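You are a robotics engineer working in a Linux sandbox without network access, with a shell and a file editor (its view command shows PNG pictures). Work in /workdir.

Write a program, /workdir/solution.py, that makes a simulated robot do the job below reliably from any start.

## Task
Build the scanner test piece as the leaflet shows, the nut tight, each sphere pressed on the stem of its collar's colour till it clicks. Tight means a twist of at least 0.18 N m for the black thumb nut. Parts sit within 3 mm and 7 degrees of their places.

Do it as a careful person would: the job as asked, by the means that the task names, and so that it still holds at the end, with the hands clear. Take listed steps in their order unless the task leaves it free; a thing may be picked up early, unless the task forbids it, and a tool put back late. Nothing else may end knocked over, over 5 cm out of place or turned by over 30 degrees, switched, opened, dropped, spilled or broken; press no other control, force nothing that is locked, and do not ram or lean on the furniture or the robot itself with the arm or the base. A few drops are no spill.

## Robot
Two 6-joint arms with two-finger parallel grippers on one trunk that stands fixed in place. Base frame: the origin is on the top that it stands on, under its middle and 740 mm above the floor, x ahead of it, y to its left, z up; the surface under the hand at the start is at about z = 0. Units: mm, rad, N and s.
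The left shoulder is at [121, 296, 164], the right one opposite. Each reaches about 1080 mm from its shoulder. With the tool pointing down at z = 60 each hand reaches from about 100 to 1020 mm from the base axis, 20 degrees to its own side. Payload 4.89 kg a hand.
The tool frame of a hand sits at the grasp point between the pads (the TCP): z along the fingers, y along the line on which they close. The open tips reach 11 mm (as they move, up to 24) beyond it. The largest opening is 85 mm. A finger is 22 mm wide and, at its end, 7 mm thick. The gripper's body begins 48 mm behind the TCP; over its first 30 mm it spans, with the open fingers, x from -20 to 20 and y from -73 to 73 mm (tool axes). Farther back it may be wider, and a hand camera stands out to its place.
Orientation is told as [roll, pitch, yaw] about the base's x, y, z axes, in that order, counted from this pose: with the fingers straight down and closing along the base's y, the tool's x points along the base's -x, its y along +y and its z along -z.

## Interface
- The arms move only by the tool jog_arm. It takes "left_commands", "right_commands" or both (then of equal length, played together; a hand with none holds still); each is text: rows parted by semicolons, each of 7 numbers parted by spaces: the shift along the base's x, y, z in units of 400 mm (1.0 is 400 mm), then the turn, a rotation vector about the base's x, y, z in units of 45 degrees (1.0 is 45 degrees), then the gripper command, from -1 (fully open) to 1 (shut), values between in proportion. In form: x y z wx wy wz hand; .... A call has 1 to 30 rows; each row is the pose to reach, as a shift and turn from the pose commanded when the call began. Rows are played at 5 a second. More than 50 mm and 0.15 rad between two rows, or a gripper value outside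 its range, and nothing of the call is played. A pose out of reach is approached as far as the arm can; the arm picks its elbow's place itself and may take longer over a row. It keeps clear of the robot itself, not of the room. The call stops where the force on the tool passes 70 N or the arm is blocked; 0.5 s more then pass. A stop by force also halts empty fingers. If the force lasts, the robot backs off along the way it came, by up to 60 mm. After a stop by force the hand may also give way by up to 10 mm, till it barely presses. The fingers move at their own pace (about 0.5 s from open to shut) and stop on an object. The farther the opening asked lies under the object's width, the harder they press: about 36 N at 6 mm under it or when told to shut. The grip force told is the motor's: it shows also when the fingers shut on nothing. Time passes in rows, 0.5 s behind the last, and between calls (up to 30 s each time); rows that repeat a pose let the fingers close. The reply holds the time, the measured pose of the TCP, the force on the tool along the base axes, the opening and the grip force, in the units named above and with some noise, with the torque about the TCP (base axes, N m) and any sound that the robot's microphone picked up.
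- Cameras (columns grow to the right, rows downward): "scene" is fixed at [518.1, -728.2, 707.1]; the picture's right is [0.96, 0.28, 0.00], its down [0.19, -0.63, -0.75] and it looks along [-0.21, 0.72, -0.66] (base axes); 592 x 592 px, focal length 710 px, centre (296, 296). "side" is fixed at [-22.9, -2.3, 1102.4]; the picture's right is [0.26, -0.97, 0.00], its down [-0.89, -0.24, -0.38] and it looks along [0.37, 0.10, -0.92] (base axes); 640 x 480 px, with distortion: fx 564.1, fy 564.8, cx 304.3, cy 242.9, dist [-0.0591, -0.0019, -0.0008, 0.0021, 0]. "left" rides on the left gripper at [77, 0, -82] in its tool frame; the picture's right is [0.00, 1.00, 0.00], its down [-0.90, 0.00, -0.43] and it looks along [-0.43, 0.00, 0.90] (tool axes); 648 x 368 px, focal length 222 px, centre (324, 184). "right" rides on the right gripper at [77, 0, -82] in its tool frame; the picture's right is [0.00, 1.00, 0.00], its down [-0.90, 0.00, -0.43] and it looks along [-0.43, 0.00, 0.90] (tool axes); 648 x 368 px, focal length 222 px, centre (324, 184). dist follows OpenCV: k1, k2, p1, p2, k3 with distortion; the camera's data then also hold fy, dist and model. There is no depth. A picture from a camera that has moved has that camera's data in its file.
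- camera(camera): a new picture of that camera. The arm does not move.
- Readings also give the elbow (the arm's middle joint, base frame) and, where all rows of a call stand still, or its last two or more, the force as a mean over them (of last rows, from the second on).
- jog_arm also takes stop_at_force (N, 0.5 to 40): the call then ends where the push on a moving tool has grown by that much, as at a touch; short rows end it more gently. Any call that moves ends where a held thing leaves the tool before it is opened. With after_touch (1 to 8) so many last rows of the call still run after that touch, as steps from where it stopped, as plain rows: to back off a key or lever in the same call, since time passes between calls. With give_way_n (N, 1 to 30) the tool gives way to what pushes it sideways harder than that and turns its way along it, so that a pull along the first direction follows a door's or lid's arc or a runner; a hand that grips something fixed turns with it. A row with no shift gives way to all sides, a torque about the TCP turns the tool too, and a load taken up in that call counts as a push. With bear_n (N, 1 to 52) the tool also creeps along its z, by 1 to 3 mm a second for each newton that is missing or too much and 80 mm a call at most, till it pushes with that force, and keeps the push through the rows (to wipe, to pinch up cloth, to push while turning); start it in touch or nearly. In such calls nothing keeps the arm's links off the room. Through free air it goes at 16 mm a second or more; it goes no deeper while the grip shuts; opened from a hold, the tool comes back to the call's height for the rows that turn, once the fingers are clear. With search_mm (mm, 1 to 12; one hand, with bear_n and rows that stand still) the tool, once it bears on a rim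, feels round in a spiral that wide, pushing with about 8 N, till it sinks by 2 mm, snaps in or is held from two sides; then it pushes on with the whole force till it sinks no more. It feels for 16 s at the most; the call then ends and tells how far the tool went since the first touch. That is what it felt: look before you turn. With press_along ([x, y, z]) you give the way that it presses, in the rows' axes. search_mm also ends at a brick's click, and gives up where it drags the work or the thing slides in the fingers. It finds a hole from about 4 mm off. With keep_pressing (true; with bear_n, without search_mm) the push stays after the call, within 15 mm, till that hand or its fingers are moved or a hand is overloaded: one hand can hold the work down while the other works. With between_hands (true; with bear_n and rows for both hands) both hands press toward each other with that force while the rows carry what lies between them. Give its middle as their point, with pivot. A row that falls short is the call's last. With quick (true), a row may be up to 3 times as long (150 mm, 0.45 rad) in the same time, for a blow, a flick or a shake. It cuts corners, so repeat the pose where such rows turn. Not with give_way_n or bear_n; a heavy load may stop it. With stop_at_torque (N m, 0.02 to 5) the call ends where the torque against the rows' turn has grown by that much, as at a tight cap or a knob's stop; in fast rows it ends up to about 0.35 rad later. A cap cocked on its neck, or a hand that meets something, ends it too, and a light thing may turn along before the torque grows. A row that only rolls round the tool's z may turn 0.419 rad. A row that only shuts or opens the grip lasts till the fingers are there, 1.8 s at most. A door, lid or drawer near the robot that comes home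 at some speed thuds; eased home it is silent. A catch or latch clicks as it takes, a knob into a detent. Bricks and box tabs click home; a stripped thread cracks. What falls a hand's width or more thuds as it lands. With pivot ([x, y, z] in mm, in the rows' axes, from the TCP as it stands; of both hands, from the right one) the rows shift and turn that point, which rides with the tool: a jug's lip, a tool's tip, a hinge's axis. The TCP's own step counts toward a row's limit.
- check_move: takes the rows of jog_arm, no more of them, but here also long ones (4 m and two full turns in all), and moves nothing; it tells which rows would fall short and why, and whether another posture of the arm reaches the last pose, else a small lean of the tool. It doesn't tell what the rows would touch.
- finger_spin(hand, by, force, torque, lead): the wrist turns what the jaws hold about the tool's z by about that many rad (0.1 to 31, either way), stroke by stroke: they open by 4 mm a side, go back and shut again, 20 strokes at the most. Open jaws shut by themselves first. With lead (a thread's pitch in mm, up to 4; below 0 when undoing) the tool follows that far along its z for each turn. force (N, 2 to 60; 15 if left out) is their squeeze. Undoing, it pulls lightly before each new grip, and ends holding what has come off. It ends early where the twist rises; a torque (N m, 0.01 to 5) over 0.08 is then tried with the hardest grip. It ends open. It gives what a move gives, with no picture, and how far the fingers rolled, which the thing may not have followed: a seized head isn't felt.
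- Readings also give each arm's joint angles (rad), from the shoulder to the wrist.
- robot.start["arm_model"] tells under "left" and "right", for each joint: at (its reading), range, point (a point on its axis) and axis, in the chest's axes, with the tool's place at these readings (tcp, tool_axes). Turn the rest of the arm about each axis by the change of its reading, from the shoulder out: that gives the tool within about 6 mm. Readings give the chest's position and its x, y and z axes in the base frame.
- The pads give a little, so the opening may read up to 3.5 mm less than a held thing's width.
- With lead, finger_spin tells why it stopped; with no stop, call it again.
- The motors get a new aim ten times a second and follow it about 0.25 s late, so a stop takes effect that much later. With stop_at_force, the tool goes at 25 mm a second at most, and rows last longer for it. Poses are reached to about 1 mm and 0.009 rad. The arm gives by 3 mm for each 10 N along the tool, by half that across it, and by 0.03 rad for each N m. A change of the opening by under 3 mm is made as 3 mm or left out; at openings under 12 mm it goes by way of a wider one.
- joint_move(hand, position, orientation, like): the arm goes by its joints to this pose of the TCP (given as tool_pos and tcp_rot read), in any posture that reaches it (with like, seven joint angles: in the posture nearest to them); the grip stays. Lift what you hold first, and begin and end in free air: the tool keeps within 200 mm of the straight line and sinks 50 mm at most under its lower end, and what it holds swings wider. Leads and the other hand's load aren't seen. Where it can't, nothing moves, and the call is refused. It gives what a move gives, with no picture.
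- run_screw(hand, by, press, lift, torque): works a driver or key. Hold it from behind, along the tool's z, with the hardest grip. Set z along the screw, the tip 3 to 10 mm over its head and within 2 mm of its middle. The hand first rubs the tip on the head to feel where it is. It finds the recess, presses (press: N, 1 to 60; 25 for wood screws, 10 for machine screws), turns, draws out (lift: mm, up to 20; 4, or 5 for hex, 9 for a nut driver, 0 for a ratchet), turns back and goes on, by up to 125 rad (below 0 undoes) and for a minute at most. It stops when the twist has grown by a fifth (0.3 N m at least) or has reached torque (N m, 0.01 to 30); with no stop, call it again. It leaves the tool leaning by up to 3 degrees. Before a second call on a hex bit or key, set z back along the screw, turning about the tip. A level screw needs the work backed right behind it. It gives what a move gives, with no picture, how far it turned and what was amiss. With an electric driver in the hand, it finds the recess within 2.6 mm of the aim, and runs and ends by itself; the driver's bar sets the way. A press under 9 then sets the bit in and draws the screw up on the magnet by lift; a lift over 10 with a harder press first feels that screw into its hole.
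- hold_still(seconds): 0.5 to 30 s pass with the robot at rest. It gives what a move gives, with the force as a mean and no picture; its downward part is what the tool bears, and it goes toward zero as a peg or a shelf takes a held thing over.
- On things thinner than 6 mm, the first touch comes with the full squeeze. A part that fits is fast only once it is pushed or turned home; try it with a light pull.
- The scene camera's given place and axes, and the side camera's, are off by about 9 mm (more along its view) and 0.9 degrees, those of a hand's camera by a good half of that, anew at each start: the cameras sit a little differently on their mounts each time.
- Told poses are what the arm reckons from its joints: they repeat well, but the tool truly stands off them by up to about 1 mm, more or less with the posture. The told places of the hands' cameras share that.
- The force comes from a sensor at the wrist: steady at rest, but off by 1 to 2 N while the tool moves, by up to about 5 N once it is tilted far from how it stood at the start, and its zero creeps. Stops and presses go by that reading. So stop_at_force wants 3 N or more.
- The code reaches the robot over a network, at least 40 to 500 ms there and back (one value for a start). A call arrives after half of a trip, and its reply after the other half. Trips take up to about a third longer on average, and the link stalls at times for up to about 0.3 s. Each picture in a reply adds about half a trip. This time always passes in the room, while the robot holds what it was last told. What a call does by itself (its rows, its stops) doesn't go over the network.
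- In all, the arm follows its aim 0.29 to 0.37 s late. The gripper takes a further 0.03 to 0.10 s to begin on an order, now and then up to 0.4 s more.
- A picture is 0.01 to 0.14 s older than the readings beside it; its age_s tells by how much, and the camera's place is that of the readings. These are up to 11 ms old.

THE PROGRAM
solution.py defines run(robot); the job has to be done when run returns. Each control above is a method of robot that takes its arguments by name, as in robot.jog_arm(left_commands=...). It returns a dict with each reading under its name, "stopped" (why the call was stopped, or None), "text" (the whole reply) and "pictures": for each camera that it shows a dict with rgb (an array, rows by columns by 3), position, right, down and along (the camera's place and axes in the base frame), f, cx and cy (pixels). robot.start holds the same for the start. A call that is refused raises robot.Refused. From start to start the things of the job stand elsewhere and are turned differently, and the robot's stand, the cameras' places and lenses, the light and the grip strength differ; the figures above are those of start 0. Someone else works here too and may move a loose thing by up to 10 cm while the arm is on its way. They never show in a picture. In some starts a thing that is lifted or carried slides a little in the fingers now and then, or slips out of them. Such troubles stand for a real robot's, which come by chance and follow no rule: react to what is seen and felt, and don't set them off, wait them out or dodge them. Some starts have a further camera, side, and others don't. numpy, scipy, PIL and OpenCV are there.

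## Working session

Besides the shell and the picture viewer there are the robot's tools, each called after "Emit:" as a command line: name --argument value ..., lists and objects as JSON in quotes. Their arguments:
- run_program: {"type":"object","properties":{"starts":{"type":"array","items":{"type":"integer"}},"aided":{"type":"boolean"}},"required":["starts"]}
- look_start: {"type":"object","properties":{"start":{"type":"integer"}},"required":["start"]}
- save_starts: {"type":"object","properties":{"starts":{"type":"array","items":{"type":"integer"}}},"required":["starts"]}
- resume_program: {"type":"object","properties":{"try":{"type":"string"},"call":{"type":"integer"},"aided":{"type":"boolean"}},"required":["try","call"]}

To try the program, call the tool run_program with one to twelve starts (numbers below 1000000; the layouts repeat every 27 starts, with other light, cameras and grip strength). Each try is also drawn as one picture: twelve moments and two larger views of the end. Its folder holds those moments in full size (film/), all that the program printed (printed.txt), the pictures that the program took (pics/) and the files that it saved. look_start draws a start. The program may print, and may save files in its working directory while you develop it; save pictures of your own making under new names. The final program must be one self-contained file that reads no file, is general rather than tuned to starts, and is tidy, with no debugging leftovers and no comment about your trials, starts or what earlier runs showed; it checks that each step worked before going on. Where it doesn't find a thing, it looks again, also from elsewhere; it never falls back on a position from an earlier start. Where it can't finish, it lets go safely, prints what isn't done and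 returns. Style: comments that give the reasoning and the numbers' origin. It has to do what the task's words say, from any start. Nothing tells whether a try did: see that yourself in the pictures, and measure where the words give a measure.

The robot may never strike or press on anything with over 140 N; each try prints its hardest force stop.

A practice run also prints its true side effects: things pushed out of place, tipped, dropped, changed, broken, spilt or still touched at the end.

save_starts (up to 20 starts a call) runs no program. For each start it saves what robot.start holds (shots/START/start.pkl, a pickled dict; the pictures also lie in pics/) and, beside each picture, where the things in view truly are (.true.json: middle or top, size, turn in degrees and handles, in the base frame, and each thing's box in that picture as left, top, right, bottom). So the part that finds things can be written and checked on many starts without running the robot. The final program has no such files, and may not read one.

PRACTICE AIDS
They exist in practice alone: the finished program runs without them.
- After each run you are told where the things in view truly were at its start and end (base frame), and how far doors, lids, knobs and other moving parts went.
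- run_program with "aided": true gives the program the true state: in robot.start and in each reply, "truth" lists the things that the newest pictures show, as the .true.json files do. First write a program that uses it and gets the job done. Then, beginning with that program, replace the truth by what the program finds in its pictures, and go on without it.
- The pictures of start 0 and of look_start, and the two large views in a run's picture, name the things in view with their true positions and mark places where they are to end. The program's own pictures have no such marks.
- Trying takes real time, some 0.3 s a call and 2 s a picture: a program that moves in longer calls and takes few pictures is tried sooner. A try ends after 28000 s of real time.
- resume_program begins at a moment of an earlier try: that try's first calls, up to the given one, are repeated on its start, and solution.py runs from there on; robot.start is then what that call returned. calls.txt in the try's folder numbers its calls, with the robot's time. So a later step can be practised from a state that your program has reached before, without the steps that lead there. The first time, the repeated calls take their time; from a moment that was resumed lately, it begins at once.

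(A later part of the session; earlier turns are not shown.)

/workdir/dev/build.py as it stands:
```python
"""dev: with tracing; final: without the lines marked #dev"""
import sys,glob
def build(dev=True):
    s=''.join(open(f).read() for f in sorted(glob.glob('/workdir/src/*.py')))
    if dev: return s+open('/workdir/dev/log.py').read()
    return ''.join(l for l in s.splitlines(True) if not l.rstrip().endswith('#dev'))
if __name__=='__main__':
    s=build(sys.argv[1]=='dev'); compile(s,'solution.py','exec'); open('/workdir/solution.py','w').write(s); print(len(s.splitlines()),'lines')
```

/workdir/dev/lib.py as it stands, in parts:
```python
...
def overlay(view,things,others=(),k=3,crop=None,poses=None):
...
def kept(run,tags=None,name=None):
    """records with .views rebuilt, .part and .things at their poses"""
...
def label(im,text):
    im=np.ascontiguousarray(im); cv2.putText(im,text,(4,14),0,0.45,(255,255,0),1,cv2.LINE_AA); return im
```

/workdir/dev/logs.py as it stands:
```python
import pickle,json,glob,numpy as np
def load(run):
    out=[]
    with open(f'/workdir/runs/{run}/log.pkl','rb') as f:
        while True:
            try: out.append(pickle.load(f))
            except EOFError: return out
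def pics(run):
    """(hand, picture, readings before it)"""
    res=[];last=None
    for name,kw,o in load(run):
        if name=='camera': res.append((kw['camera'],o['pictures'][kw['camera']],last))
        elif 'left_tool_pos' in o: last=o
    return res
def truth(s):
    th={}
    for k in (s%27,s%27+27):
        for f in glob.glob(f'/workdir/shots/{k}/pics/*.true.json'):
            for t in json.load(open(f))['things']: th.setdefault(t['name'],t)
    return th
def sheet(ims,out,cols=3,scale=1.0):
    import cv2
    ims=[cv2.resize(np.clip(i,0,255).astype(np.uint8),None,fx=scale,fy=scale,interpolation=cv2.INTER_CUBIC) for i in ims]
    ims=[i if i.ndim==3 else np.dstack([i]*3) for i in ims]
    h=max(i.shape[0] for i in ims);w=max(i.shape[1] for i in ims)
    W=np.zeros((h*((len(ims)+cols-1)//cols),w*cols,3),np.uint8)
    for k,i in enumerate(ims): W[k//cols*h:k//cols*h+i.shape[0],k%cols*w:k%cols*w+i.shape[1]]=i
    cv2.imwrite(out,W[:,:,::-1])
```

```bash
cd /workdir; cat src/30_arm.py
```

```text
# ---------------------------------------------------------------- the arms
# Both arms are mirror images of one 6-joint arm; lengths are those of
# robot.start["arm_model"]. Joint vectors are stacked, one row for each posture.

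UPPER_ARM, FOREARM, WRIST, HAND = 425.0, 392.0, 100.0, 242.0
SHOULDER_OUT, ELBOW_OUT, WRIST_OUT = 138.0, 7.0, 134.0   # sideways from the arm's base axis
ARM_FOOT = np.array([60.0, -420.0, 164.0])
MIRROR = {'right': np.array([1.0, 1.0, 1.0]), 'left': np.array([1.0, -1.0, 1.0])}
# The joints' ranges, narrowed to stay off the stretched elbow and the flat wrist.
JOINT_LOW = np.array([-2.9, -1.6, 0.3, -1.1, 0.35, -3.0])
JOINT_HIGH = np.array([2.9, 1.9, 2.83, 4.7, 2.79, 3.0])
JOINT_WEIGHT = np.array([1.0, 1.0, 0.8, 0.6, 0.6, 0.3])   # how much each one sweeps
# The robot refuses poses that bring an arm this near itself or either foot, the other arm, or the trunk.
OWN_MARGIN, OTHER_MARGIN, TRUNK_MARGIN = 38.0, 18.0, 10.0
# The trunk as rods (ends, radius): its foot, both sides of its bracket, and the leaning mast.
TRUNK = [((0, 0, 0), (0, 0, 40), 56), ((-110, -15, 98), (64, -15, 98), 17), ((-110, 15, 98), (64, 15, 98), 17),
         ((0, 0, 100), (-215, 0, 850), 22)]
PAD_WIDTH, PAD_THICKNESS, PAD_LENGTH = 22.0, 7.0, 38.0


def tip_reach(gap):
    """How far the fingertips stand beyond the TCP; felt on the table top."""
    return np.interp(gap, [0, 15, 32, 44, 56, 70, 85], [24, 24.4, 23.4, 22.1, 19.8, 16.4, 11.2])


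def pad_corners(gap):
    tip = tip_reach(gap)
    return [np.array(list(itertools.product((-PAD_WIDTH / 2, PAD_WIDTH / 2),
                                            (side * gap / 2, side * (gap / 2 + PAD_THICKNESS)),
                                            (tip, tip - PAD_LENGTH)))) for side in (-1, 1)]


@functools.lru_cache(maxsize=64)
def hand_balls(gap):
    """The hand as balls (x, y, z, radius) in the tool frame; all but the pads have some play."""
    h, tip = gap / 2, tip_reach(gap)
    bars = [  # ends as (y, z), radius, half the width along x
        ((h + 3.5, tip - 3.5), (h + 3.5, tip - 35), 3.5, 11),
        ((h + 9, tip - 11), (h + 10, tip - 33), 5.5, 10),
        ((h + 10, tip - 44), (h + 26, tip - 52), 9.5, 17),
        ((h + 28, tip - 60), (57 + 0.1 * h, -67 - 0.55 * h), 10.5, 16),
        ((h + 9, tip - 50), (14, -72), 9.5, 21)]
    balls = []
    for a, b, radius, half in bars:
        for (y, z), side in itertools.product(along(a, b, 1.5 * radius), (-1, 1)):
            balls += [(x, side * y, z, radius) for x in along(radius - half, half - radius, 1.5 * radius)]
    for side in (-1, 1):
        balls += [(x, side * y, tip, 0) for x in (-11, -4, 4, 11) for y in (h, h + PAD_THICKNESS)]
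        balls += [(x, side * (h + 3.5), z, 0) for x in (-11.5, 11.5) for z in tip - np.array([0, 7])]
        balls += [(0, side * 8, -70, 25), (0, side * 24, -88, 26), (-40, side * 9, -93, 18),
                  (-40, side * 9, -110, 18)]
    balls += [(0, 0, z, 44) for z in (-118, -145, -172, -200)]
    balls += [(80, 0, -95, 24), (52, 0, -110, 14)]   # the camera and its stalk
    return np.array(balls, float)


def links(hand, joints):
    """The tool's poses, and the arm's links as rods (one end, other end, radius)."""
    q = np.atleast_2d(joints)
    cos, sin = np.cos(q[:, 0]), np.sin(q[:, 0])
    out, side = np.c_[cos, sin, 0 * cos], np.c_[-sin, cos, 0 * cos]

    def leaning(by):
        return np.sin(by)[:, None] * out + np.cos(by)[:, None] * Z

    upper, fore = leaning(q[:, 1]), leaning(q[:, 1] + q[:, 2])
    wrist = leaning(q[:, 1] + q[:, 2] - q[:, 3] + np.pi / 2)
    foot = ARM_FOOT + 0 * out
    shoulder = foot + SHOULDER_OUT * side
    elbow = foot + ELBOW_OUT * side + UPPER_ARM * upper
    first = elbow + FOREARM * fore
    second = first + (WRIST_OUT - ELBOW_OUT) * side
    centre = second + WRIST * wrist
    z = np.cos(q[:, 4:5]) * side + np.sin(q[:, 4:5]) * np.cross(side, wrist)
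    x = -np.cos(q[:, 5:6]) * wrist - np.sin(q[:, 5:6]) * np.cross(z, wrist)
    m = MIRROR[hand]
    tool = frame(np.stack([x * m, np.cross(z * m, x * m), z * m], 2), (centre + HAND * z) * m)
    rods = [(foot - 150 * Z, foot + 20 * Z, 62), (shoulder - 100 * side, shoulder + 20 * side, 60),
            (shoulder, shoulder + 400 * upper, 50), (elbow + 20 * side, elbow + 140 * side, 55),
            (elbow, first, 38), (first - 20 * side, first + 120 * side, 40),
            (second - 10 * wrist, centre + 10 * wrist, 40), (centre - 20 * z, centre + 20 * z, 40)]
    return tool, [(a * m, b * m, r) for a, b, r in rods]


def joints_for(hand, poses):
    """Postures for tool poses, elbow up; rows of NaN where there is none."""
    poses, m = np.reshape(poses, (-1, 4, 4)), MIRROR[hand]
    x, z = poses[:, :3, 0] * m, poses[:, :3, 2] * m
    centre = poses[:, :3, 3] * m - HAND * z - ARM_FOOT
    with np.errstate(invalid='ignore', divide='ignore'):
        radius = length(centre[:, :2])
        q1 = np.arctan2(centre[:, 1], centre[:, 0]) - np.arcsin(WRIST_OUT / radius)
        out, side = np.c_[np.cos(q1), np.sin(q1), 0 * q1], np.c_[-np.sin(q1), np.cos(q1), 0 * q1]
        q5 = np.arccos(np.sum(z * side, 1))
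        wrist = np.cross(z, side) / np.sin(q5)[:, None]
        ahead, up = np.sum((centre - WRIST * wrist) * out, 1), (centre - WRIST * wrist)[:, 2]
        q3 = np.arccos((ahead ** 2 + up ** 2 - UPPER_ARM ** 2 - FOREARM ** 2) / (2 * UPPER_ARM * FOREARM))
        q2 = np.arctan2(ahead, up) - np.arctan2(FOREARM * np.sin(q3), UPPER_ARM + FOREARM * np.cos(q3))
        q4 = q2 + q3 + np.pi / 2 - np.arctan2(np.sum(wrist * out, 1), wrist[:, 2])
        q4 = (q4 - JOINT_LOW[3]) % (2 * np.pi) + JOINT_LOW[3]
        q6 = np.arctan2(-np.sum(x * np.cross(z, wrist), 1), -np.sum(x * wrist, 1))
        q = np.c_[q1, q2, q3, q4, q5, q6]
        # Close to the base axis the first joint would have to whirl.
        q[~(np.all((q > JOINT_LOW) & (q < JOINT_HIGH), 1) & (radius > WRIST_OUT + 25))] = np.nan
    return q


def rod_distance(points, a, b, radius):
    """Points (postures, points, 3) from a rod that is fixed or has one place for each posture."""
    a, way = np.reshape(a, (-1, 1, 3)), np.reshape(np.subtract(b, a), (-1, 1, 3))
    offset = points - a
    share = np.clip(np.sum(offset * way, 2) / np.sum(way * way, 2), 0, 1)
    return length(offset - share[..., None] * way) - radius


def rod_balls(rods):
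    """Rods as rows of balls: centres (postures, balls, 3) and radii."""
    centres, radii = [], []
    for a, b, radius in rods:
        a, b = np.atleast_2d(a), np.atleast_2d(b)
        count = int(length(b[0] - a[0]) / (0.7 * radius)) + 2
        centres.append(np.linspace(a, b, count, axis=1))
        radii += [radius] * count
    return np.concatenate(centres, 1), np.array(radii, float)


class Arm:
    """One arm: its readings, the pose last commanded, and the calls that move it."""

    def __init__(self, robot, hand):
        self.robot, self.hand = robot, hand
        self.load = None                                # (part, its pose in the tool frame) while it holds one
        self.taken_at = None                            # the tool's pose when it took that part
        self.mount, self.cast = np.eye(4), np.ones(3)   # its camera: error of the told pose, and tint
        self.zero, self.snaps = np.zeros(3), 0          # the force read in free air; snaps heard
        self.read(robot.start)
        self.aim, self.opening = self.tool.copy(), 85.0

    def read(self, reply):
        def value(name):
            return np.array(reply[f'{self.hand}_{name}'], float)

        self.tool = frame(Rotation.from_euler('xyz', value('tcp_rot')).as_matrix() @ DOWN, value('tool_pos'))
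        self.joints = value('joint angles')[[0, 1, 3, 4, 5, 6]]
        self.force, self.gap = value('contact_force') - self.zero, float(value('finger_gap'))
        self.snaps += bool(re.search('heard:.*(snap|click)', reply.get('text', '')))

    def call(self, control, **arguments):
        try:
            reply = control(**arguments)
        except self.robot.Refused as refusal:
            raise Trouble(f'the robot refused: {refusal}') from refusal
        self.read(reply)
        return reply

    def tare(self):
        self.zero, self.force = self.zero + self.force, np.zeros(3)

    def grips(self, part):
        """Whether the opening is that of the part; the pads give by up to 3.5 mm."""
        return -4.5 < self.gap - part.width < 2.5

    def rods(self):
        """The whole arm as it stands, for the other one to avoid."""
        hand = [((0, 0, -200), (0, 0, -90), 44), ((-45, 0, -100), (80, 0, -95), 26),
                ((0, -52, -70), (0, 52, -70), 32), ((0, -48, -10), (0, 48, -10), 32)]
        tool, rods = links(self.hand, self.joints)
        return rods + [(apply(tool[0], a), apply(tool[0], b), r) for a, b, r in hand]

    def play(self, poses, opening=None, in_air=False, **options):
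        """One jog through the poses. Returns the reply."""
        if opening is not None:
            self.opening = float(np.clip(opening, 0, 85))
        rows = [np.r_[(pose[:3, 3] - self.aim[:3, 3]) / 400,
                      turn_vector(pose[:3, :3] @ self.aim[:3, :3].T) / (np.pi / 4),
                      1 - self.opening / 42.5] for pose in poses]
        text = ';'.join(' '.join(f'{value:.5f}' for value in row) for row in rows)
        reply = self.call(self.robot.jog_arm, **{f'{self.hand}_commands': text}, **options)
        # Rows count from the commanded pose, which is not told. It is the last
        # row's, unless the call ended early or the robot steered by itself.
        if in_air:
            self.tare()
        free = self.yielded(-self.force)
        if reply['stopped'] or 'bear_n' in options or length(free[:3, 3] - poses[-1][:3, 3]) > 3:
            self.aim = free
        else:
            self.aim = blend(poses[-1], free, 0.25)   # the tool scatters about the aim
        return reply

    def yielded(self, force, pose=None):
        """Where a force would push the tool: it gives 0.3 mm/N along itself, half that across."""
        pose = self.tool if pose is None else pose
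        return shift(pose[:3, :3] @ (force @ pose[:3, :3] * (0.15, 0.15, 0.3))) @ pose

    def line(self, pose, step=30.0, rest=0, **options):
        """Straight to the pose, in rows of so many mm, and then still for some rows."""
        count = max(length(pose[:3, 3] - self.aim[:3, 3]) / step,
                    length(turn_vector(pose[:3, :3] @ self.aim[:3, :3].T)) / 0.12)
        count = int(np.clip(np.ceil(count), 1, 30 - rest))
        poses = [blend(self.aim, pose, (k + 1) / count) for k in range(count)]
        return self.play(poses + [pose] * rest, **options)

    def fingers(self, opening):
        return self.play([self.aim] * 4, opening)

    def follow(self, path, opening=None):
        """Along a path of postures, in rows under the limits of 50 mm and 0.15 rad."""
        rows = [self.aim]
        for a, b in zip(path, path[1:]):
            poses = links(self.hand, along(a, b, 0.008))[0]
            for pose, ahead in zip(poses, poses[1:]):
                if (length(ahead[:3, 3] - rows[-1][:3, 3]) > 44
                        or length(turn_vector(ahead[:3, :3] @ rows[-1][:3, :3].T)) > 0.14):
                    rows.append(pose)
            rows += [poses[-1]] * 2   # the arm lags, and would cut the corner
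        rows = rows[1:]
        while rows:
            # 21 rows turn by less than half a turn, which a rotation vector can still tell.
            batch, rows = rows[:21], rows[21:]
            reply = self.play(batch, opening, in_air=True)
            if reply['stopped'] or length(self.tool[:3, 3] - batch[-1][:3, 3]) > 4:
                raise Trouble(f'the {self.hand} arm was held up: {reply["stopped"] or "it fell short"}')


def blend(a, b, share):
    rotation = turn(share * turn_vector(b[:3, :3] @ a[:3, :3].T)) @ a[:3, :3]
    return frame(rotation, a[:3, 3] + share * (b[:3, 3] - a[:3, 3]))


# ---------------------------------------------------------------- the room

CEILING = 700.0        # under the wall shelf, which begins at about 760
LINK_PLAY = 12.0       # the links keep this much more from things than the fingertips
PATH_CLEARANCE = 20.0
HORIZON = 25.0         # greater distances are all the same to the planner


class Room:
    """What is known to stand about, and ways for an arm between it."""

    def __init__(self, arms):
        self.arms, self.things = arms, []
        self.unseen = None                        # a block that stands for parts whose place is not known
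        self.walls = np.array([np.inf, np.inf])   # x of the one ahead, y of the one to the left
        self.random = np.random.default_rng(0)

    def other(self, arm):
        return self.arms['left' if arm.hand == 'right' else 'right']

    def distance(self, points, skip=(), horizon=HORIZON):
        result = np.minimum(points[:, 2], horizon)
        result = np.minimum(result, np.minimum(CEILING - points[:, 2], (self.walls - points[:, :2]).min(1)))
        for thing in (*self.things, self.unseen):
            if thing and thing.pose is not None and thing not in skip:
                result = np.minimum(result, thing.distance(points, horizon))
        return result

    def hand_clearance(self, poses, gap, skip=()):
        balls = hand_balls(gap)
        return self.ball_clearance(carried(poses, balls[:, :3]), balls[:, 3], skip)

    def ball_clearance(self, centres, radii, skip):
        distance = self.distance(centres.reshape(-1, 3), skip, HORIZON + radii.max())
        return (distance.reshape(centres.shape[:2]) - radii).min(1, initial=HORIZON)

    def body_slack(self, arm, joints, gap):
        """How much nearer the arm could come to the robot itself before it is refused."""
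        tool, rods = links(arm.hand, joints)
        balls = hand_balls(gap)
        balls = np.vstack([balls[balls[:, 3] > 5], balls[balls[:, 3] == 0]])
        hand = carried(tool, balls[:, :3])
        hand_radii = balls[:, 3] * 0.9   # without the play
        wrist, wrist_radii = rod_balls(rods[5:])
        upper, upper_radii = rod_balls(rods[2:5])
        slack, (other_foot, *other) = np.full(len(tool), np.inf), self.other(arm).rods()
        for centres, radii, own in ((hand, hand_radii, rods[:3]), (wrist, wrist_radii, rods[:3]),
                                    (upper, upper_radii, [])):
            for others, margin in ((own + [other_foot], OWN_MARGIN), (other, OTHER_MARGIN), (TRUNK, TRUNK_MARGIN)):
                for rod in others:
                    slack = np.minimum(slack, (rod_distance(centres, *rod) - radii).min(1) - margin)
        return np.minimum(slack, (rod_distance(hand, *rods[4]) - hand_radii).min(1) - 15)

    def clearance(self, arm, joints, gap, skip=(), load=None, slack=0.0):
        """For each posture, the least distance to the room; -inf where the robot is in its own way."""
        joints = np.atleast_2d(joints)
        result = np.full(len(joints), -np.inf)
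        good = np.flatnonzero(~np.isnan(joints[:, 0]))
        if len(good):
            good = good[self.body_slack(arm, joints[good], gap) > slack]
        if len(good):
            tool, rods = links(arm.hand, joints[good])
            centres, radii = rod_balls(rods[2:])
            if load:
                skip = (*skip, load[0])
            result[good] = np.minimum(self.hand_clearance(tool, gap, skip),
                                      self.ball_clearance(centres, radii + LINK_PLAY, skip))
            if load:
                skin = carried(tool @ load[1], load[0].skin)
                result[good] = np.minimum(result[good], self.ball_clearance(skin, 0 * skin[0, :, 0], skip))
        return result

    def path(self, arm, goal, gap):
        """Postures from where the arm is to the goal, straight between them in joint space."""
        start = joints_for(arm.hand, arm.aim)[0]
        ends = np.array([arm.joints if np.isnan(start[0]) else start, goal])
        end_poses = links(arm.hand, ends)[0]
        slack = min(self.body_slack(arm, ends, gap).min(), 0) - 1.5

        def room_at(joints, skip):
            return self.clearance(arm, joints, gap, skip, arm.load, slack)

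        # A hand that is already down among the unseen things can only heed the known ones.
        skip = () if room_at(ends, ()).min() > 0 else (self.unseen,)
        end_room = np.minimum(room_at(ends, skip), PATH_CLEARANCE)

        def free(a, b):
            q = along(a * JOINT_WEIGHT, b * JOINT_WEIGHT, 0.02) / JOINT_WEIGHT
            tool = links(arm.hand, q)[0]
            # The ends may lie close to things; the clearance has to grow away from them.
            away = length(tool[:, None, :3, 3] - end_poses[:, :3, 3])
            need = np.minimum((end_room - 0.5 + 0.12 * away).min(1), PATH_CLEARANCE)
            if np.isnan(joints_for(arm.hand, tool[1:])).any():
                return False
            return all(np.all(room_at(q[rows], skip) >= need[rows]) for rows in (slice(None, None, 4), slice(None)))

        if free(*ends):
            return list(ends)
        for rise in (40, 90, 150, 220):
            over = joints_for(arm.hand, shift(rise * Z) @ end_poses)
            way = [ends[0], *over[~np.isnan(over[:, 0])], ends[1]]
            if all(free(a, b) for a, b in zip(way, way[1:])):
                return shortened(way, free)
        return shortened(self.explore(ends, free), free)

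    def explore(self, ends, free):
        """Grows a tree of postures from each end till the two meet."""
        trees = [[[end]] for end in ends]   # each node is the way from its root
        low = np.maximum(ends.min(0) - 0.8, JOINT_LOW)
        high = np.minimum(ends.max(0) + 0.8, JOINT_HIGH)

        def nearest(tree, q):
            return min(tree, key=lambda way: length((way[-1] - q) * JOINT_WEIGHT))

        for attempt in range(700):
            grown, waiting = trees[attempt % 2], trees[1 - attempt % 2]
            q = self.random.uniform(low, high)
            way = nearest(grown, q)
            q = way[-1] + (q - way[-1]) * min(1, 0.45 / length((q - way[-1]) * JOINT_WEIGHT))
            if free(way[-1], q):
                grown.append(way + [q])
                rest = nearest(waiting, q)
                if free(q, rest[-1]):
                    return (grown[-1] + rest[::-1])[::-1 if attempt % 2 else 1]
        raise Trouble('no clear way for the arm')

    def go(self, arm, pose, opening=None):
        """Takes the tool to a pose in free air. The fingers travel at the narrower of their two openings."""
        goal = joints_for(arm.hand, pose)[0]
        if self.clearance(arm, goal, min(arm.gap, opening or 85), (self.unseen,), arm.load, -5)[0] < -5:
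            raise Trouble('a pose is out of reach, or too near something')
        if opening is not None and opening < arm.opening:
            arm.follow(self.path(arm, goal, opening), opening)
        else:
            arm.follow(self.path(arm, goal, arm.gap))
            if opening is not None and opening > arm.opening:
                arm.fingers(opening)


def shortened(way, free):
    result, at = [way[0]], 0
    while at < len(way) - 1:
        at = next(k for k in range(len(way) - 1, at, -1) if k == at + 1 or free(way[at], way[k]))
        result.append(way[at])
    return result
```

```bash
cd /workdir; cat dev/lib.py; cat dev/log.py; cat dev/drops2.py; ls dev
```

```text
import sys,glob,types,time
sys.path[:0]=['/workdir/dev']
from logs import *
from build import build
open('/tmp/sol_dev.py','w').write(build()); sys.path.insert(0,'/tmp')
import sol_dev as S
from sol_dev import *
np.set_printoptions(precision=2,suppress=True,linewidth=200)
class R0:
    def __init__(s,start): s.start=start
def views_of(run,limit=None):
    L=load(run); arms={h:Arm(R0(L[0][2]),h) for h in ('left','right')}; V=[]
    for name,kw,o in L:
        if name=='camera':
            a=arms[kw['camera']]; b=arms['left' if a.hand=='right' else 'right']
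            V.append(View(a,o['pictures'][a.hand],links(a.hand,a.joints)[1][:5]+b.rods()+TRUNK))
            if len(V)==limit: break
        elif 'left_tool_pos' in o:
            for a in arms.values(): a.read(o)
    return arms,V
PAL=np.array([(128,128,128),(90,170,140),(255,255,255),(0,0,0),(255,0,0),(255,128,0),(255,255,0),(0,255,0),(0,0,255),(200,0,200)],np.uint8)
NAMES={'thumb nut':'black thumb nut','cone':'gauge cone',**{f'{c} sphere':f'{c} collar sphere' for c in COLOURS}}
def tname(p): return NAMES.get(p.name,p.name)
def prep(run,limit=12):
    arms,V=views_of(run,limit)
    for a in arms.values(): a.cast=colour_cast([v for v in V[:12] if v.arm is a])
    for v in V: v.develop()
    base=make_base(); b=find_base(V[:12])
    for a in arms.values(): base.pose=calibrate([v for v in V[:12] if v.arm is a],b)
    for v in V[12:]: v.develop()
    return arms,V,base
def overlay(view,things,others=(),k=3,crop=None,poses=None):
    im=cv2.resize(view.rgb,None,fx=k,fy=k,interpolation=cv2.INTER_CUBIC); allp=[]
    for n,t in enumerate(things):
        pose=poses[n] if poses else t.pose
        if pose is None: continue
        P=view.project(Edges(t,pose,view,others).points); allp.append(P)
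        for u,v in P:
            if u>-999: cv2.circle(im,(int(round((u+.5)*k*16-8)),int(round((v+.5)*k*16-8))),14,(255,0,255),-1,cv2.LINE_AA,4)
    if crop:
        c=(view.project(apply(poses[0] if poses else things[0].pose,things[0].middle))*k).astype(int); im=np.pad(im,((crop,crop),(crop,crop),(0,0)))
        c=np.clip(c,0,(648*k,368*k)); im=im[c[1]:c[1]+2*crop,c[0]:c[0]+2*crop]
    return im
class A0:
    def __init__(s,d): s.hand,s.mount,s.cast,s.gap,s.tool,s.load=d['hand'],d['mount'],d['cast'],d['gap'],d['tool'],None
def kept(run,tags=None,name=None):
    """records with .views rebuilt, .part and .things at their poses"""
    L=load(run); out=[]
    with open(f'/workdir/runs/{run}/keep.pkl','rb') as f:
        while True:
            try: r=pickle.load(f)
            except EOFError: break
            if (tags and r['tag'] not in tags) or (name and name not in r['name']): continue
            V=[View(A0(d),L[d['call']][2]['pictures'][d['hand']],d['rods']) for d in r['views']]
            parts=make_parts(); th=[make_base(),make_leaflet(),make_board(False),make_board(True),*parts]
            for t,p in zip(th,r['things'].values()): t.pose=p
            part=next(p for p in parts if p.name==r['name']); part.pose=r['pose']
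            out.append(types.SimpleNamespace(tag=r['tag'],n=r['n'],run=run,views=V,part=part,load=r['load'],base=th[0],things=[t for t in th if t.pose is not None]))
    return out
def label(im,text):
    im=np.ascontiguousarray(im); cv2.putText(im,text,(4,14),0,0.45,(255,255,0),1,cv2.LINE_AA); return im


# ---- development only
import pickle as _pickle, time as _time
np.set_printoptions(precision=2, suppress=True, linewidth=200)
_DEV = {'n': 0, 't': 0.0, 'trace': None, 'keep': None}
def note(*a):
    if _DEV['trace']:
        print(_DEV['n'], '%.0fs' % _DEV['t'], *[round(float(x), 2) if isinstance(x, (float, np.floating)) else x for x in a], file=_DEV['trace'], flush=True)
def where(p): return f'{p.place.round(1)} tilt {np.degrees(tilt_of(p.pose)):.1f}'
def describe(part, held, tool, opening):
    g = apply(held, part.grip_point)
    return f'pitch {np.degrees(np.arctan2(-held[0, 2], -held[2, 2])):.0f} across {g[0]:.1f} depth {tip_reach(part.width) - g[2]:.1f} open {opening:.0f} lean {np.degrees(angle(tool[:3, 2], -Z)):.0f}'
def keep(tag, part, views, pose=None):
    if _DEV['keep']:
        _pickle.dump(dict(tag=tag, n=_DEV['n'], name=part.name, pose=part.pose if pose is None else pose, load=views[0].arm.load and views[0].arm.load[1],
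                          views=[dict(call=v.call, told=v.told, tool=v.tool, gap=v.gap, rods=v.rods, hand=v.arm.hand, mount=v.arm.mount, cast=v.arm.cast) for v in views],
                          things={t.name + str(k): t.pose for k, t in enumerate(_DEV['job'].room.things)}), _DEV['keep']); _DEV['keep'].flush()
_view_init, _job_init = View.__init__, Job.__init__
def _vi(s, *a): s.call = _DEV['n']; _view_init(s, *a)
def _ji(s, *a): _DEV['job'] = s; _job_init(s, *a)
View.__init__, Job.__init__ = _vi, _ji
class _Logged:
    def __init__(s, robot):
        s._r = robot; s.start = robot.start; s.Refused = robot.Refused; s.f = None
        if not getattr(type(robot), 'offline', False):
            s.f = open('log.pkl', 'wb'); _DEV['trace'] = open('trace.txt', 'w'); _DEV['keep'] = open('keep.pkl', 'wb'); s.put('start', {}, robot.start)
    def put(s, name, kw, o):
        if s.f:
            o = {k: (v if k != 'pictures' else {h: dict(x) for h, x in v.items() if h in ('left', 'right')}) for k, v in o.items()}
            _pickle.dump((name, kw, o), s.f); s.f.flush()
    def __getattr__(s, name):
        def call(**kw):
            o = getattr(s._r, name)(**kw); _DEV['n'] += 1; _DEV['t'] = o.get('time_s', _DEV['t']); s.put(name, kw, o)
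            if o.get('stopped') and 'as much as was asked' not in o['stopped']: note('STOPPED', o['stopped'][:150])
            for line in o.get('text', '').splitlines():
                if line.startswith('heard'): note(line)
            return o
        return call

# ---- fault injection, development only: every part falls once on its way
_D, _N = set(), collections.Counter()
_NAMES = {'thumb nut': 'black thumb nut', 'cone': 'gauge cone', **{f'{c} sphere': f'{c} collar sphere' for c in COLOURS}}
_hover = Job.hover
def _truth(s, part):
    for camera in ('scene', 'left', 'right'):
        for t in s.robot.camera(camera=camera).get('truth', []):
            if t.get('name') == _NAMES.get(part.name, part.name):
                return t.get('centre') or t.get('middle'), t.get('tilt')
def hover(s, arm):
    part = arm.load[0]
    if part.name not in _D and arm.grips(part):
        rise = part.entry + HOVER
        _, tool, _ = Stances(s.room, arm, part, spun(part, s.base.pose @ part.seat), arm.load[1], rise).best()
        if tool is None: return _hover(s, arm)
        _D.add(part.name)
        path = s.room.path(arm, joints_for(arm.hand, shift(rise * Z) @ tool)[0], arm.gap)
        rng = np.random.default_rng(int(abs(s.base.pose[0, 3]) * 100) + len(_D))
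        share = rng.choice([0.02, 0.08, 0.15, 0.3, 0.45, 0.6, 0.75, 0.9])
        q = np.vstack([along(a, b, 0.01) for a, b in zip(path, path[1:])])
        k = max(int(share * len(q)), 1)
        arm.follow([*q[:k:12], q[k]])
        ahead = links(arm.hand, q[[min(k + j, len(q) - 1) for j in (2, 4, 6, 6, 6)]])[0]
        at = arm.tool[:3, 3].copy()
        arm.play(list(ahead), part.width + 25); arm.play([shift(25 * Z) @ arm.aim] * 4); arm.play([arm.aim] * 4, 0)
        s.robot.hold_still(seconds=3)
        note('TEST drop', part.name, share, at, _truth(s, part))
        raise Trouble('TEST drop')
    return _hover(s, arm)
Job.hover = hover
_work = Job.work_on
def work_on(s, part):
    _N[part] += 1
    if _N[part] > 9 or _N[part.name] > 0:
        note('TEST GIVEN UP', part.name, _truth(s, part)); print('GIVEN UP', part.name)
        s.empty_hand()
        gone = [p for p in s.parts if p is part or (part.kind == 'plate' and p.kind in ('plate', 'nut') and not p.done)
                or (part.kind == 'stem' and p.kind == 'sphere' and p.colour == part.colour)]
        s.parts = [p for p in s.parts if p not in gone]
        return
    try: _work(s, part)
    except Trouble as t:
        _N[part.name] += 'not found' in str(t)
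        raise
Job.work_on = work_on
ba0.pkl
ba0.py
base0.py
build.py
close_exp.py
col.py
cover.py
dims.py
drops.py
drops2.py
ed.py
exp0.py
fake.py
faults.py
fitchk.py
fitchk2.py
handov.py
kin0.py
lastball.py
lay.py
lean.py
lib.py
log.py
logs.py
meas.py
meet.py
mont.py
nutdrop.py
plates_stat.py
plates_survey.py
pole.py
room.py
show.py
starts.py
stats.py
sum.py
survey_exp.py
survey_only.py
t1.py
t10.py
t11.py
t12.py
t13.py
t14.py
t15.py
t16.py
t17.py
t2.py
t20.py
t21.py
t22.py
t23.py
t24.py
t25.py
t3.py
t30.py
t31.py
t32.py
t33.py
t34.py
t35.py
t36.py
t37.py
t4.py
t5.py
t6.py
t7.py
t8.py
t9.py
```

```bash
cd /workdir; for s in 150 152 158 153; do echo == $s; grep -E "TEST|TROUBLE" runs/038_start$s/trace.txt | cut -c1-170 | tail -32; done
```

```text
== 150
203 403s TROUBLE the thumb nut cannot be set in as it is held
255 651s TEST drop cone 0.02 [ 363.9 -492.3   67. ] ([347.0, -586.0, 14.0], 117)
255 651s TROUBLE TEST drop
302 748s TEST drop red stem 0.9 [ 287.8 -185.9  152. ] ([50.0, -224.0, 8.0], 90)
302 748s TROUBLE TEST drop
346 835s TEST drop yellow stem 0.08 [455.5 289.6 134.9] ([443.0, 260.0, 16.0], 90)
346 835s TROUBLE TEST drop
371 897s TROUBLE the yellow stem had to be pushed into the open
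391 951s TROUBLE the yellow stem had to be pushed into the open
408 984s TEST drop green stem 0.45 [446.1 -25.5 157.8] ([446.0, -26.0, 45.0], 0)
408 984s TROUBLE TEST drop
468 1184s TROUBLE the green stem was not found
483 1219s TROUBLE no hand can get at the blue stem
499 1256s TROUBLE no hand can get at the blue stem
515 1293s TROUBLE no hand can get at the blue stem
536 1339s TROUBLE no hand can get at the yellow stem
557 1384s TROUBLE no hand can get at the yellow stem
578 1430s TROUBLE no hand can get at the yellow stem
594 1467s TROUBLE no hand can get at the blue stem
610 1503s TROUBLE no hand can get at the blue stem
626 1540s TROUBLE no hand can get at the blue stem
647 1585s TROUBLE no hand can get at the yellow stem
668 1630s TROUBLE no hand can get at the yellow stem
689 1676s TROUBLE no hand can get at the yellow stem
690 1676s TEST GIVEN UP green stem ([458.0, -7.0, 21.0], 69)
708 1712s TEST drop blue stem 0.75 [417.1  37.1 190.1] ([417.0, 37.0, 77.0], 0)
708 1712s TROUBLE TEST drop
738 1776s TEST GIVEN UP yellow stem ([445.0, 262.0, 15.0], 90)
756 1812s TEST drop red sphere 0.02 [407.8 170.4  91.2] ([455.0, 156.0, 20.0], 81)
756 1812s TROUBLE TEST drop
799 1900s TEST drop blue sphere 0.3 [352.3 146.2 119.6] ([351.0, 145.0, 32.0], 0)
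799 1900s TROUBLE TEST drop
== 152
173 305s TROUBLE TEST drop
222 536s TEST drop cone 0.3 [ 334.4 -290.6  102.7] ([338.0, -291.0, 30.0], 0)
222 536s TROUBLE TEST drop
262 598s TEST drop red stem 0.3 [397.1 325.  184.3] ([397.0, 324.0, 35.0], 0)
262 598s TROUBLE TEST drop
302 666s TEST drop yellow stem 0.02 [450.2 320.7 112. ] ([461.0, 330.0, 49.0], 29)
302 666s TROUBLE TEST drop
351 846s TROUBLE the yellow stem was not found
364 878s TROUBLE no hand can get at the green stem
376 906s TROUBLE no hand can get at the green stem
388 934s TROUBLE no hand can get at the green stem
406 965s TEST drop blue stem 0.3 [399.4 148.8 168.1] ([438.0, 105.0, 13.0], 97)
406 965s TROUBLE TEST drop
423 1004s TROUBLE no hand can get at the blue stem
439 1040s TROUBLE no hand can get at the blue stem
455 1076s TROUBLE no hand can get at the green stem
471 1111s TROUBLE no hand can get at the green stem
487 1146s TROUBLE no hand can get at the green stem
503 1182s TROUBLE no hand can get at the blue stem
519 1218s TROUBLE no hand can get at the blue stem
535 1254s TROUBLE no hand can get at the blue stem
536 1254s TEST GIVEN UP yellow stem ([462.0, 330.0, 49.0], 30)
554 1286s TEST drop green stem 0.75 [412.4  49.8 172.9] ([411.0, 50.0, 68.0], 0)
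554 1286s TROUBLE TEST drop
576 1343s TROUBLE the blue stem had to be pushed into the open
618 1419s TEST drop red sphere 0.3 [314.4 285.5 143.3] ([211.0, 455.0, 12.0], 79)
618 1419s TROUBLE TEST drop
640 1465s TROUBLE the red sphere cannot be set in as it is held
691 1573s TEST drop green sphere 0.75 [361.4  70.5 175. ] ([422.0, 193.0, 24.0], 69)
691 1573s TROUBLE TEST drop
733 1647s TEST drop blue sphere 0.6 [260.1  23.4 179.9] ([258.0, 19.0, 47.0], 0)
733 1647s TROUBLE TEST drop
== 158
260 648s TEST drop red stem 0.75 [203.5  61.1 141.8] ([203.0, 60.0, 68.0], 0)
260 648s TROUBLE TEST drop
330 925s TROUBLE no hand can get at the red stem
373 1010s TEST drop yellow stem 0.08 [452.  371.3 133.7] ([499.0, 293.0, 14.0], 75)
373 1010s TROUBLE TEST drop
417 1102s TEST drop green stem 0.75 [252.4 -26.6 174.7] ([289.0, -52.0, 31.0], 90)
417 1102s TROUBLE TEST drop
435 1149s TROUBLE the green stem had to be pushed into the open
478 1238s TEST drop blue stem 0.45 [474.9 136.1 175.3] ([475.0, 136.0, 54.0], 0)
478 1238s TROUBLE TEST drop
517 1317s TEST drop red sphere 0.75 [252.2  80.6 142.6] ([154.0, 186.0, 12.0], 81)
517 1317s TROUBLE TEST drop
561 1405s TEST drop yellow sphere 0.9 [409.5  58.1 182.7] ([409.0, 45.0, 108.0], 0)
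561 1405s TROUBLE TEST drop
660 2256s TROUBLE the yellow sphere was not found
673 2291s TROUBLE no hand can get at the green sphere
685 2322s TROUBLE no hand can get at the green sphere
697 2353s TROUBLE no hand can get at the green sphere
710 2386s TROUBLE no hand can get at the blue sphere
723 2419s TROUBLE no hand can get at the blue sphere
735 2451s TROUBLE no hand can get at the blue sphere
747 2482s TROUBLE no hand can get at the green sphere
759 2514s TROUBLE no hand can get at the green sphere
771 2545s TROUBLE no hand can get at the green sphere
784 2578s TROUBLE no hand can get at the blue sphere
796 2610s TROUBLE no hand can get at the blue sphere
809 2644s TROUBLE no hand can get at the blue sphere
810 2644s TEST GIVEN UP yellow sphere ([409.0, 45.0, 108.0], 0)
831 2699s TEST drop green sphere 0.9 [211.1 -48.2 247.5] ([389.0, -346.0, 24.0], 70)
831 2699s TROUBLE TEST drop
890 2898s TEST drop blue sphere 0.6 [398.6  75.6 164. ] ([387.0, 308.0, 26.0], 66)
890 2898s TROUBLE TEST drop
== 153
54 111s TROUBLE TEST drop
93 173s TEST drop medium step plate 0.45 [331.1 -86.  117. ] ([334.0, -86.0, 5.0], 0)
93 173s TROUBLE TEST drop
130 227s TEST drop small step plate 0.02 [ 216.3 -388.9   85.6] ([203.0, -390.0, 10.0], 17)
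130 227s TROUBLE TEST drop
169 295s TEST drop thumb nut 0.3 [ 295.6 -252.1  105.9] ([345.0, -271.0, 17.0], 180)
169 295s TROUBLE TEST drop
184 320s TROUBLE the thumb nut cannot be set in as it is held
236 562s TEST drop cone 0.3 [ 335.3 -257.3  102.3] ([332.0, -259.0, 30.0], 0)
236 562s TROUBLE TEST drop
275 628s TEST drop red stem 0.15 [417.6 258.2 136.4] ([418.0, 257.0, 35.0], 0)
275 628s TROUBLE TEST drop
313 691s TEST drop yellow stem 0.6 [400.  210.9 208.7] ([455.0, 161.0, 8.0], 90)
313 691s TROUBLE TEST drop
393 1053s TROUBLE the green stem is no longer where it was
409 1081s TEST drop green stem 0.08 [377.9 218.1 147.1] ([290.0, 132.0, 8.0], 90)
409 1081s TROUBLE TEST drop
447 1149s TEST drop blue stem 0.45 [429.6 204.2 160. ] ([478.0, 205.0, 36.0], 56)
447 1149s TROUBLE TEST drop
487 1222s TEST drop red sphere 0.6 [ 87.8 135.9 111.6] ([60.0, 259.0, 12.0], 81)
487 1222s TROUBLE TEST drop
515 1271s TROUBLE the red sphere is not on its seat
526 1296s TROUBLE no hand can get at the red sphere
545 1334s TEST drop yellow sphere 0.15 [223.6 366.9 113.3] ([73.0, 235.0, 14.0], 75)
545 1334s TROUBLE TEST drop
627 1600s TEST drop green sphere 0.08 [265.6 218.7  73.5] ([179.0, 109.0, 16.0], 70)
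627 1600s TROUBLE TEST drop
671 1680s TEST drop blue sphere 0.3 [269.5 226.7 133.9] ([272.0, 227.0, 32.0], 0)
671 1680s TROUBLE TEST drop
705 1742s TROUBLE no hand can get at the red sphere
718 1773s TROUBLE no hand can get at the red sphere
730 1801s TROUBLE no hand can get at the red sphere
```

```bash
cd /workdir; awk '$1>=555 && $1<=675' runs/038_start158/trace.txt | cut -c1-220 | head -70; ls runs/038_start158; ls runs/038_start158/pics | wc -l
```

```text
561 1405s TEST drop yellow sphere 0.9 [409.5  58.1 182.7] ([409.0, 45.0, 108.0], 0)
561 1405s TROUBLE TEST drop
563 1409s recognise yellow sphere [0.29] [425.5 -52.3  38.3] tilt 105.7
568 1421s inspect yellow sphere 0.13 [417.1 -37.5  20.3] tilt 37.9 [ -8.39  14.88 -18.04]
568 1421s recognise yellow sphere [0.11 0.04 0.13 0.12 0.06] False
568 1421s strays []
571 1436s recognise yellow sphere [0.11 0.05 0.11 0.1  0.11 0.08 0.07 0.13] False
571 1436s strays []
574 1457s recognise yellow sphere [0.06 0.03 0.09 0.06 0.03 0.02 0.06 0.06] False
574 1457s strays []
576 1475s recognise yellow sphere [0.09 0.02 0.02 0.03 0.01 0.   0.02 0.05] False
576 1475s strays []
578 1493s recognise yellow sphere [0.09 0.   0.02 0.03 0.01 0.02 0.   0.05] False
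578 1493s strays []
582 1520s recognise yellow sphere [0.   0.02 0.02 0.03 0.01 0.   0.01 0.01] False
582 1520s strays []
584 1539s recognise yellow sphere [0.   0.02 0.02 0.03 0.01 0.   0.01 0.01] False
584 1539s strays []
587 1559s recognise yellow sphere [0.02 0.   0.03 0.02 0.01 0.01 0.   0.01] False
587 1559s strays []
589 1579s recognise yellow sphere [0.02 0.   0.03 0.02 0.01 0.01 0.   0.01] False
589 1579s strays []
591 1596s recognise yellow sphere [0.02 0.   0.03 0.02 0.01 0.01 0.   0.01] False
591 1596s strays []
594 1620s recognise yellow sphere [0.02 0.   0.03 0.02 0.01 0.01 0.   0.01] False
594 1620s strays []
597 1645s recognise yellow sphere [0.02 0.   0.03 0.02 0.01 0.01 0.   0.01] False
597 1645s strays []
600 1668s recognise yellow sphere [0.02 0.   0.03 0.02 0.01 0.01 0.   0.01] False
600 1668s strays []
602 1687s recognise yellow sphere [0.04 0.   0.03 0.02 0.01 0.01 0.   0.01] False
602 1687s strays []
605 1707s recognise yellow sphere [0.04 0.   0.03 0.02 0.01 0.01 0.   0.01] False
605 1707s strays [array([715. , 352.5,  15. ]), array([715. , 617.5,  15. ])]
607 1726s recognise yellow sphere [0.04 0.   0.03 0.02 0.01 0.01 0.   0.01] False
607 1726s strays [array([715. , 617.5,  15. ])]
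609 1745s recognise yellow sphere [0.04 0.   0.03 0.02 0.01 0.01 0.   0.01] False
609 1745s strays []
612 1769s recognise yellow sphere [0.04 0.   0.03 0.02 0.01 0.01 0.   0.01] False
612 1769s strays []
614 1790s recognise yellow sphere [0.04 0.   0.03 0.02 0.01 0.01 0.   0.01] False
614 1790s strays []
616 1812s recognise yellow sphere [0.04 0.   0.03 0.02 0.01 0.01 0.   0.01] False
616 1812s strays []
618 1832s recognise yellow sphere [0.04 0.   0.03 0.02 0.01 0.01 0.   0.01] False
618 1832s strays []
620 1854s recognise yellow sphere [0.04 0.   0.03 0.02 0.01 0.01 0.   0.01] False
620 1854s strays [array([137.5, 650. ,  15. ])]
622 1875s recognise yellow sphere [0.04 0.   0.03 0.02 0.01 0.01 0.   0.01] False
622 1875s strays []
624 1898s recognise yellow sphere [0.04 0.   0.03 0.02 0.01 0.01 0.   0.01] False
624 1898s strays [array([260., 655.,  15.]), array([342.5, 655. ,  15. ])]
626 1919s recognise yellow sphere [0.04 0.   0.03 0.02 0.01 0.01 0.   0.01] False
626 1919s strays [array([342.5, 662.5,  15. ])]
629 1946s recognise yellow sphere [0.04 0.   0.03 0.02 0.01 0.01 0.   0.01] False
629 1946s strays [array([450. , 652.5,  15. ])]
631 1967s recognise yellow sphere [0.04 0.   0.03 0.02 0.01 0.01 0.   0.01] False
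633 1991s recognise yellow sphere [0.04 0.   0.03 0.02 0.01 0.01 0.   0.01] False
635 2014s recognise yellow sphere [0.04 0.   0.03 0.02 0.01 0.01 0.   0.01] False
637 2036s recognise yellow sphere [0.04 0.   0.03 0.02 0.01 0.01 0.   0.01] False
640 2062s recognise yellow sphere [0.04 0.   0.03 0.02 0.01 0.01 0.   0.01] False
643 2088s recognise yellow sphere [0.04 0.   0.03 0.02 0.01 0.01 0.   0.01] False
645 2112s recognise yellow sphere [0.04 0.   0.03 0.02 0.01 0.01 0.   0.01] False
647 2133s recognise yellow sphere [0.04 0.   0.03 0.02 0.01 0.01 0.   0.01] False
650 2160s recognise yellow sphere [0.04 0.   0.03 0.02 0.01 0.01 0.   0.01] False
653 2187s recognise yellow sphere [0.04 0.   0.03 0.02 0.01 0.01 0.   0.01] False
656 2211s recognise yellow sphere [0.04 0.   0.03 0.02 0.01 0.01 0.   0.01] False
658 2233s recognise yellow sphere [0.04 0.   0.03 0.02 0.01 0.01 0.   0.01] False
660 2256s TROUBLE the yellow sphere was not found
665 2267s inspect green sphere 0.57 [252.3 363.8  24.2] tilt 70.9 [0.13 0.06 0.61]
calls.txt
film
film.png
keep.pkl
log.pkl
pics
printed.txt
solution.py
trace.txt
574
```

```bash
cd /workdir; awk '$1>=300 && $1<=353' runs/038_start152/trace.txt | cut -c1-220 | head -50; echo; awk '$1>=344 && $1<=470' runs/038_start150/trace.txt | cut -c1-220 | head -80
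```

```text
302 666s TEST drop yellow stem 0.02 [450.2 320.7 112. ] ([461.0, 330.0, 49.0], 29)
302 666s TROUBLE TEST drop
304 668s recognise yellow stem [0.18 0.26] [454.5 346.7  14.5] tilt 69.4
309 677s inspect yellow stem 0.12 [467.  332.9  42.3] tilt 9.6 [ 12.49 -13.87  27.83]
309 677s recognise yellow stem [0.13 0.07 0.07 0.06] False
311 683s recognise yellow stem [0.14 0.11 0.08 0.06 0.05] False
314 694s recognise yellow stem [0.11 0.08 0.05 0.05 0.06 0.05] False
316 705s recognise yellow stem [0.12 0.16 0.05 0.05 0.05] False
318 712s recognise yellow stem [0.12 0.16 0.15 0.05 0.05] False
320 721s recognise yellow stem [0.12 0.16 0.15 0.05 0.05] False
322 730s recognise yellow stem [0.12 0.16 0.15 0.05] False
324 737s recognise yellow stem [0.12 0.04 0.16 0.05] False
326 744s recognise yellow stem [0.12 0.04 0.16 0.05] False
328 752s recognise yellow stem [0.12 0.04 0.16 0.05] False
330 761s recognise yellow stem [0.12 0.04 0.16 0.05] False
332 768s recognise yellow stem [0.12 0.04 0.16 0.05] False
335 780s recognise yellow stem [0.12 0.04 0.16 0.05] False
337 787s recognise yellow stem [0.12 0.04 0.16 0.05] False
339 794s recognise yellow stem [0.12 0.04 0.16 0.05] False
341 803s recognise yellow stem [0.12 0.04 0.16 0.05] False
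343 813s recognise yellow stem [0.12 0.04 0.16 0.05] False
345 821s recognise yellow stem [0.12 0.04 0.16 0.05] False
347 829s recognise yellow stem [0.12 0.04 0.16 0.05] False
349 838s recognise yellow stem [0.12 0.04 0.16 0.05] False
351 846s TROUBLE the yellow stem was not found

346 835s TEST drop yellow stem 0.08 [455.5 289.6 134.9] ([443.0, 260.0, 16.0], 90)
346 835s TROUBLE TEST drop
348 837s recognise yellow stem [0.61] [442.1 258.9  13.2] tilt 88.7
352 844s inspect yellow stem 0.68 [443.4 260.3  17. ] tilt 89.7 [1.22 1.38 3.74]
352 844s hold yellow stem left True inf False
353 850s hold yellow stem right True inf False
353 850s hold yellow stem left False inf False
353 850s hold yellow stem right False inf False
354 855s hold yellow stem left False inf False
355 858s hold yellow stem right False inf False
360 871s inspect blue stem 0.68 [443.2 235.7  62.4] tilt 0.5 [ 0.07 -0.74 -0.64]
364 880s inspect yellow sphere 0.69 [428.  313.7  22.7] tilt 76.0 [ 0.85  0.02 -0.8 ]
364 880s push yellow stem left 0.57 [ 28.58 -16.5    0.  ] [[  0.     0.    -1.  ]
368 893s shoved yellow stem [ 24.93 -14.09   0.04] [ 0.4 -0.1 -0.3]
371 897s TROUBLE the yellow stem had to be pushed into the open
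376 908s inspect yellow stem 0.71 [463.1 251.8  16.3] tilt 91.1 [-1.74  3.63 -0.68]
376 908s hold yellow stem left True inf False
377 914s hold yellow stem right True inf False
377 914s hold yellow stem left False inf False
377 914s hold yellow stem right False inf False
378 918s hold yellow stem left False inf False
379 921s hold yellow stem right False inf False
384 933s inspect blue stem 0.64 [443.4 235.9  62.8] tilt 0.4 [0.2  0.19 0.37]
384 933s push yellow stem left 0.68 [-24.25  14.     0.  ] [[  0.     0.    -1.  ]
388 947s shoved yellow stem [-20.29  11.77   0.08] [-0.1  0.8  0.3]
391 951s TROUBLE the yellow stem had to be pushed into the open
395 959s inspect green stem 0.68 [429.5 129.6  54.3] tilt 0.2 [-0.18 -0.04  1.04]
395 959s hold green stem left True 1.52 pitch -0 across 0.0 depth 14.0 open 29 lean 0
398 964s pregrasp green stem 0.47 [-0.36 -0.12 -0.2 ] 0.07
400 967s shows green stem 0.42 [-0.08 -0.06 -0.06]
401 970s shut 14.8 [ 0.2  -0.39 -0.15] [0.1 0.3 0.2]
408 984s TEST drop green stem 0.45 [446.1 -25.5 157.8] ([446.0, -26.0, 45.0], 0)
408 984s TROUBLE TEST drop
412 994s recognise green stem [0.25 0.32] [458.5  -2.6  16.5] tilt 91.4
416 1001s inspect green stem 0.1 [470.8  -7.5  20.3] tilt 90.1 [12.31 -4.89  3.78]
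416 1001s recognise green stem [0.4  0.4  0.1  0.06 0.04] [445.8 -26.   45.2] tilt 0.6
420 1012s inspect green stem 0.27 [457.5 -14.   16.8] tilt 87.3 [ 11.69  12.   -28.42]
420 1012s recognise green stem [0.15 0.15 0.07 0.01] False
422 1021s recognise green stem [0.15 0.13 0.15 0.01] False
424 1030s recognise green stem [0.15 0.13 0.01] False
426 1037s recognise green stem [0.15 0.14] False
428 1042s recognise green stem [0.1  0.14 0.04] False
431 1052s recognise green stem [0.1  0.14 0.04] False
433 1060s recognise green stem [0.1  0.14 0.04] False
436 1070s recognise green stem [0.1  0.14 0.15] False
438 1076s recognise green stem [0.1  0.15 0.14] False
440 1084s recognise green stem [0.1  0.15 0.14] False
443 1094s recognise green stem [0.1  0.15 0.14] False
445 1101s recognise green stem [0.1  0.15 0.14] False
447 1108s recognise green stem [0.1  0.15 0.14] False
450 1116s recognise green stem [0.1  0.15 0.14] False
452 1124s recognise green stem [0.1  0.15 0.14] False
455 1135s recognise green stem [0.1  0.15 0.14] False
458 1147s recognise green stem [0.1  0.15 0.14] False
461 1156s recognise green stem [0.1  0.15 0.14] False
464 1167s recognise green stem [0.1  0.15 0.14] False
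466 1175s recognise green stem [0.1  0.15 0.14] False
468 1184s TROUBLE the green stem was not found
```

```bash
cd /workdir/dev; cat > t40.py <<'E'
from lib import *
rows=[]
for run,name in (('038_start158','yellow sphere'),('038_start152','yellow stem'),('038_start150','green stem')):
    R=[r for r in kept(run,['inspect'],name)]
    lo={'038_start158':561,'038_start152':302,'038_start150':408}[run]
    R=[r for r in R if r.n>lo][:2]
    ims=[]
    for r in R:
        for v in r.views:
            ims.append(label(overlay(v,[r.part],r.things,k=3,crop=220),f'{run} {r.n}'))
    while len(ims)<4: ims.append(np.zeros((440,440,3),np.uint8))
    rows.append(np.hstack(ims))
cv2.imwrite('/workdir/v/a.png',np.vstack(rows)[...,::-1])
E
python3 t40.py
```

```text
(no output)
```

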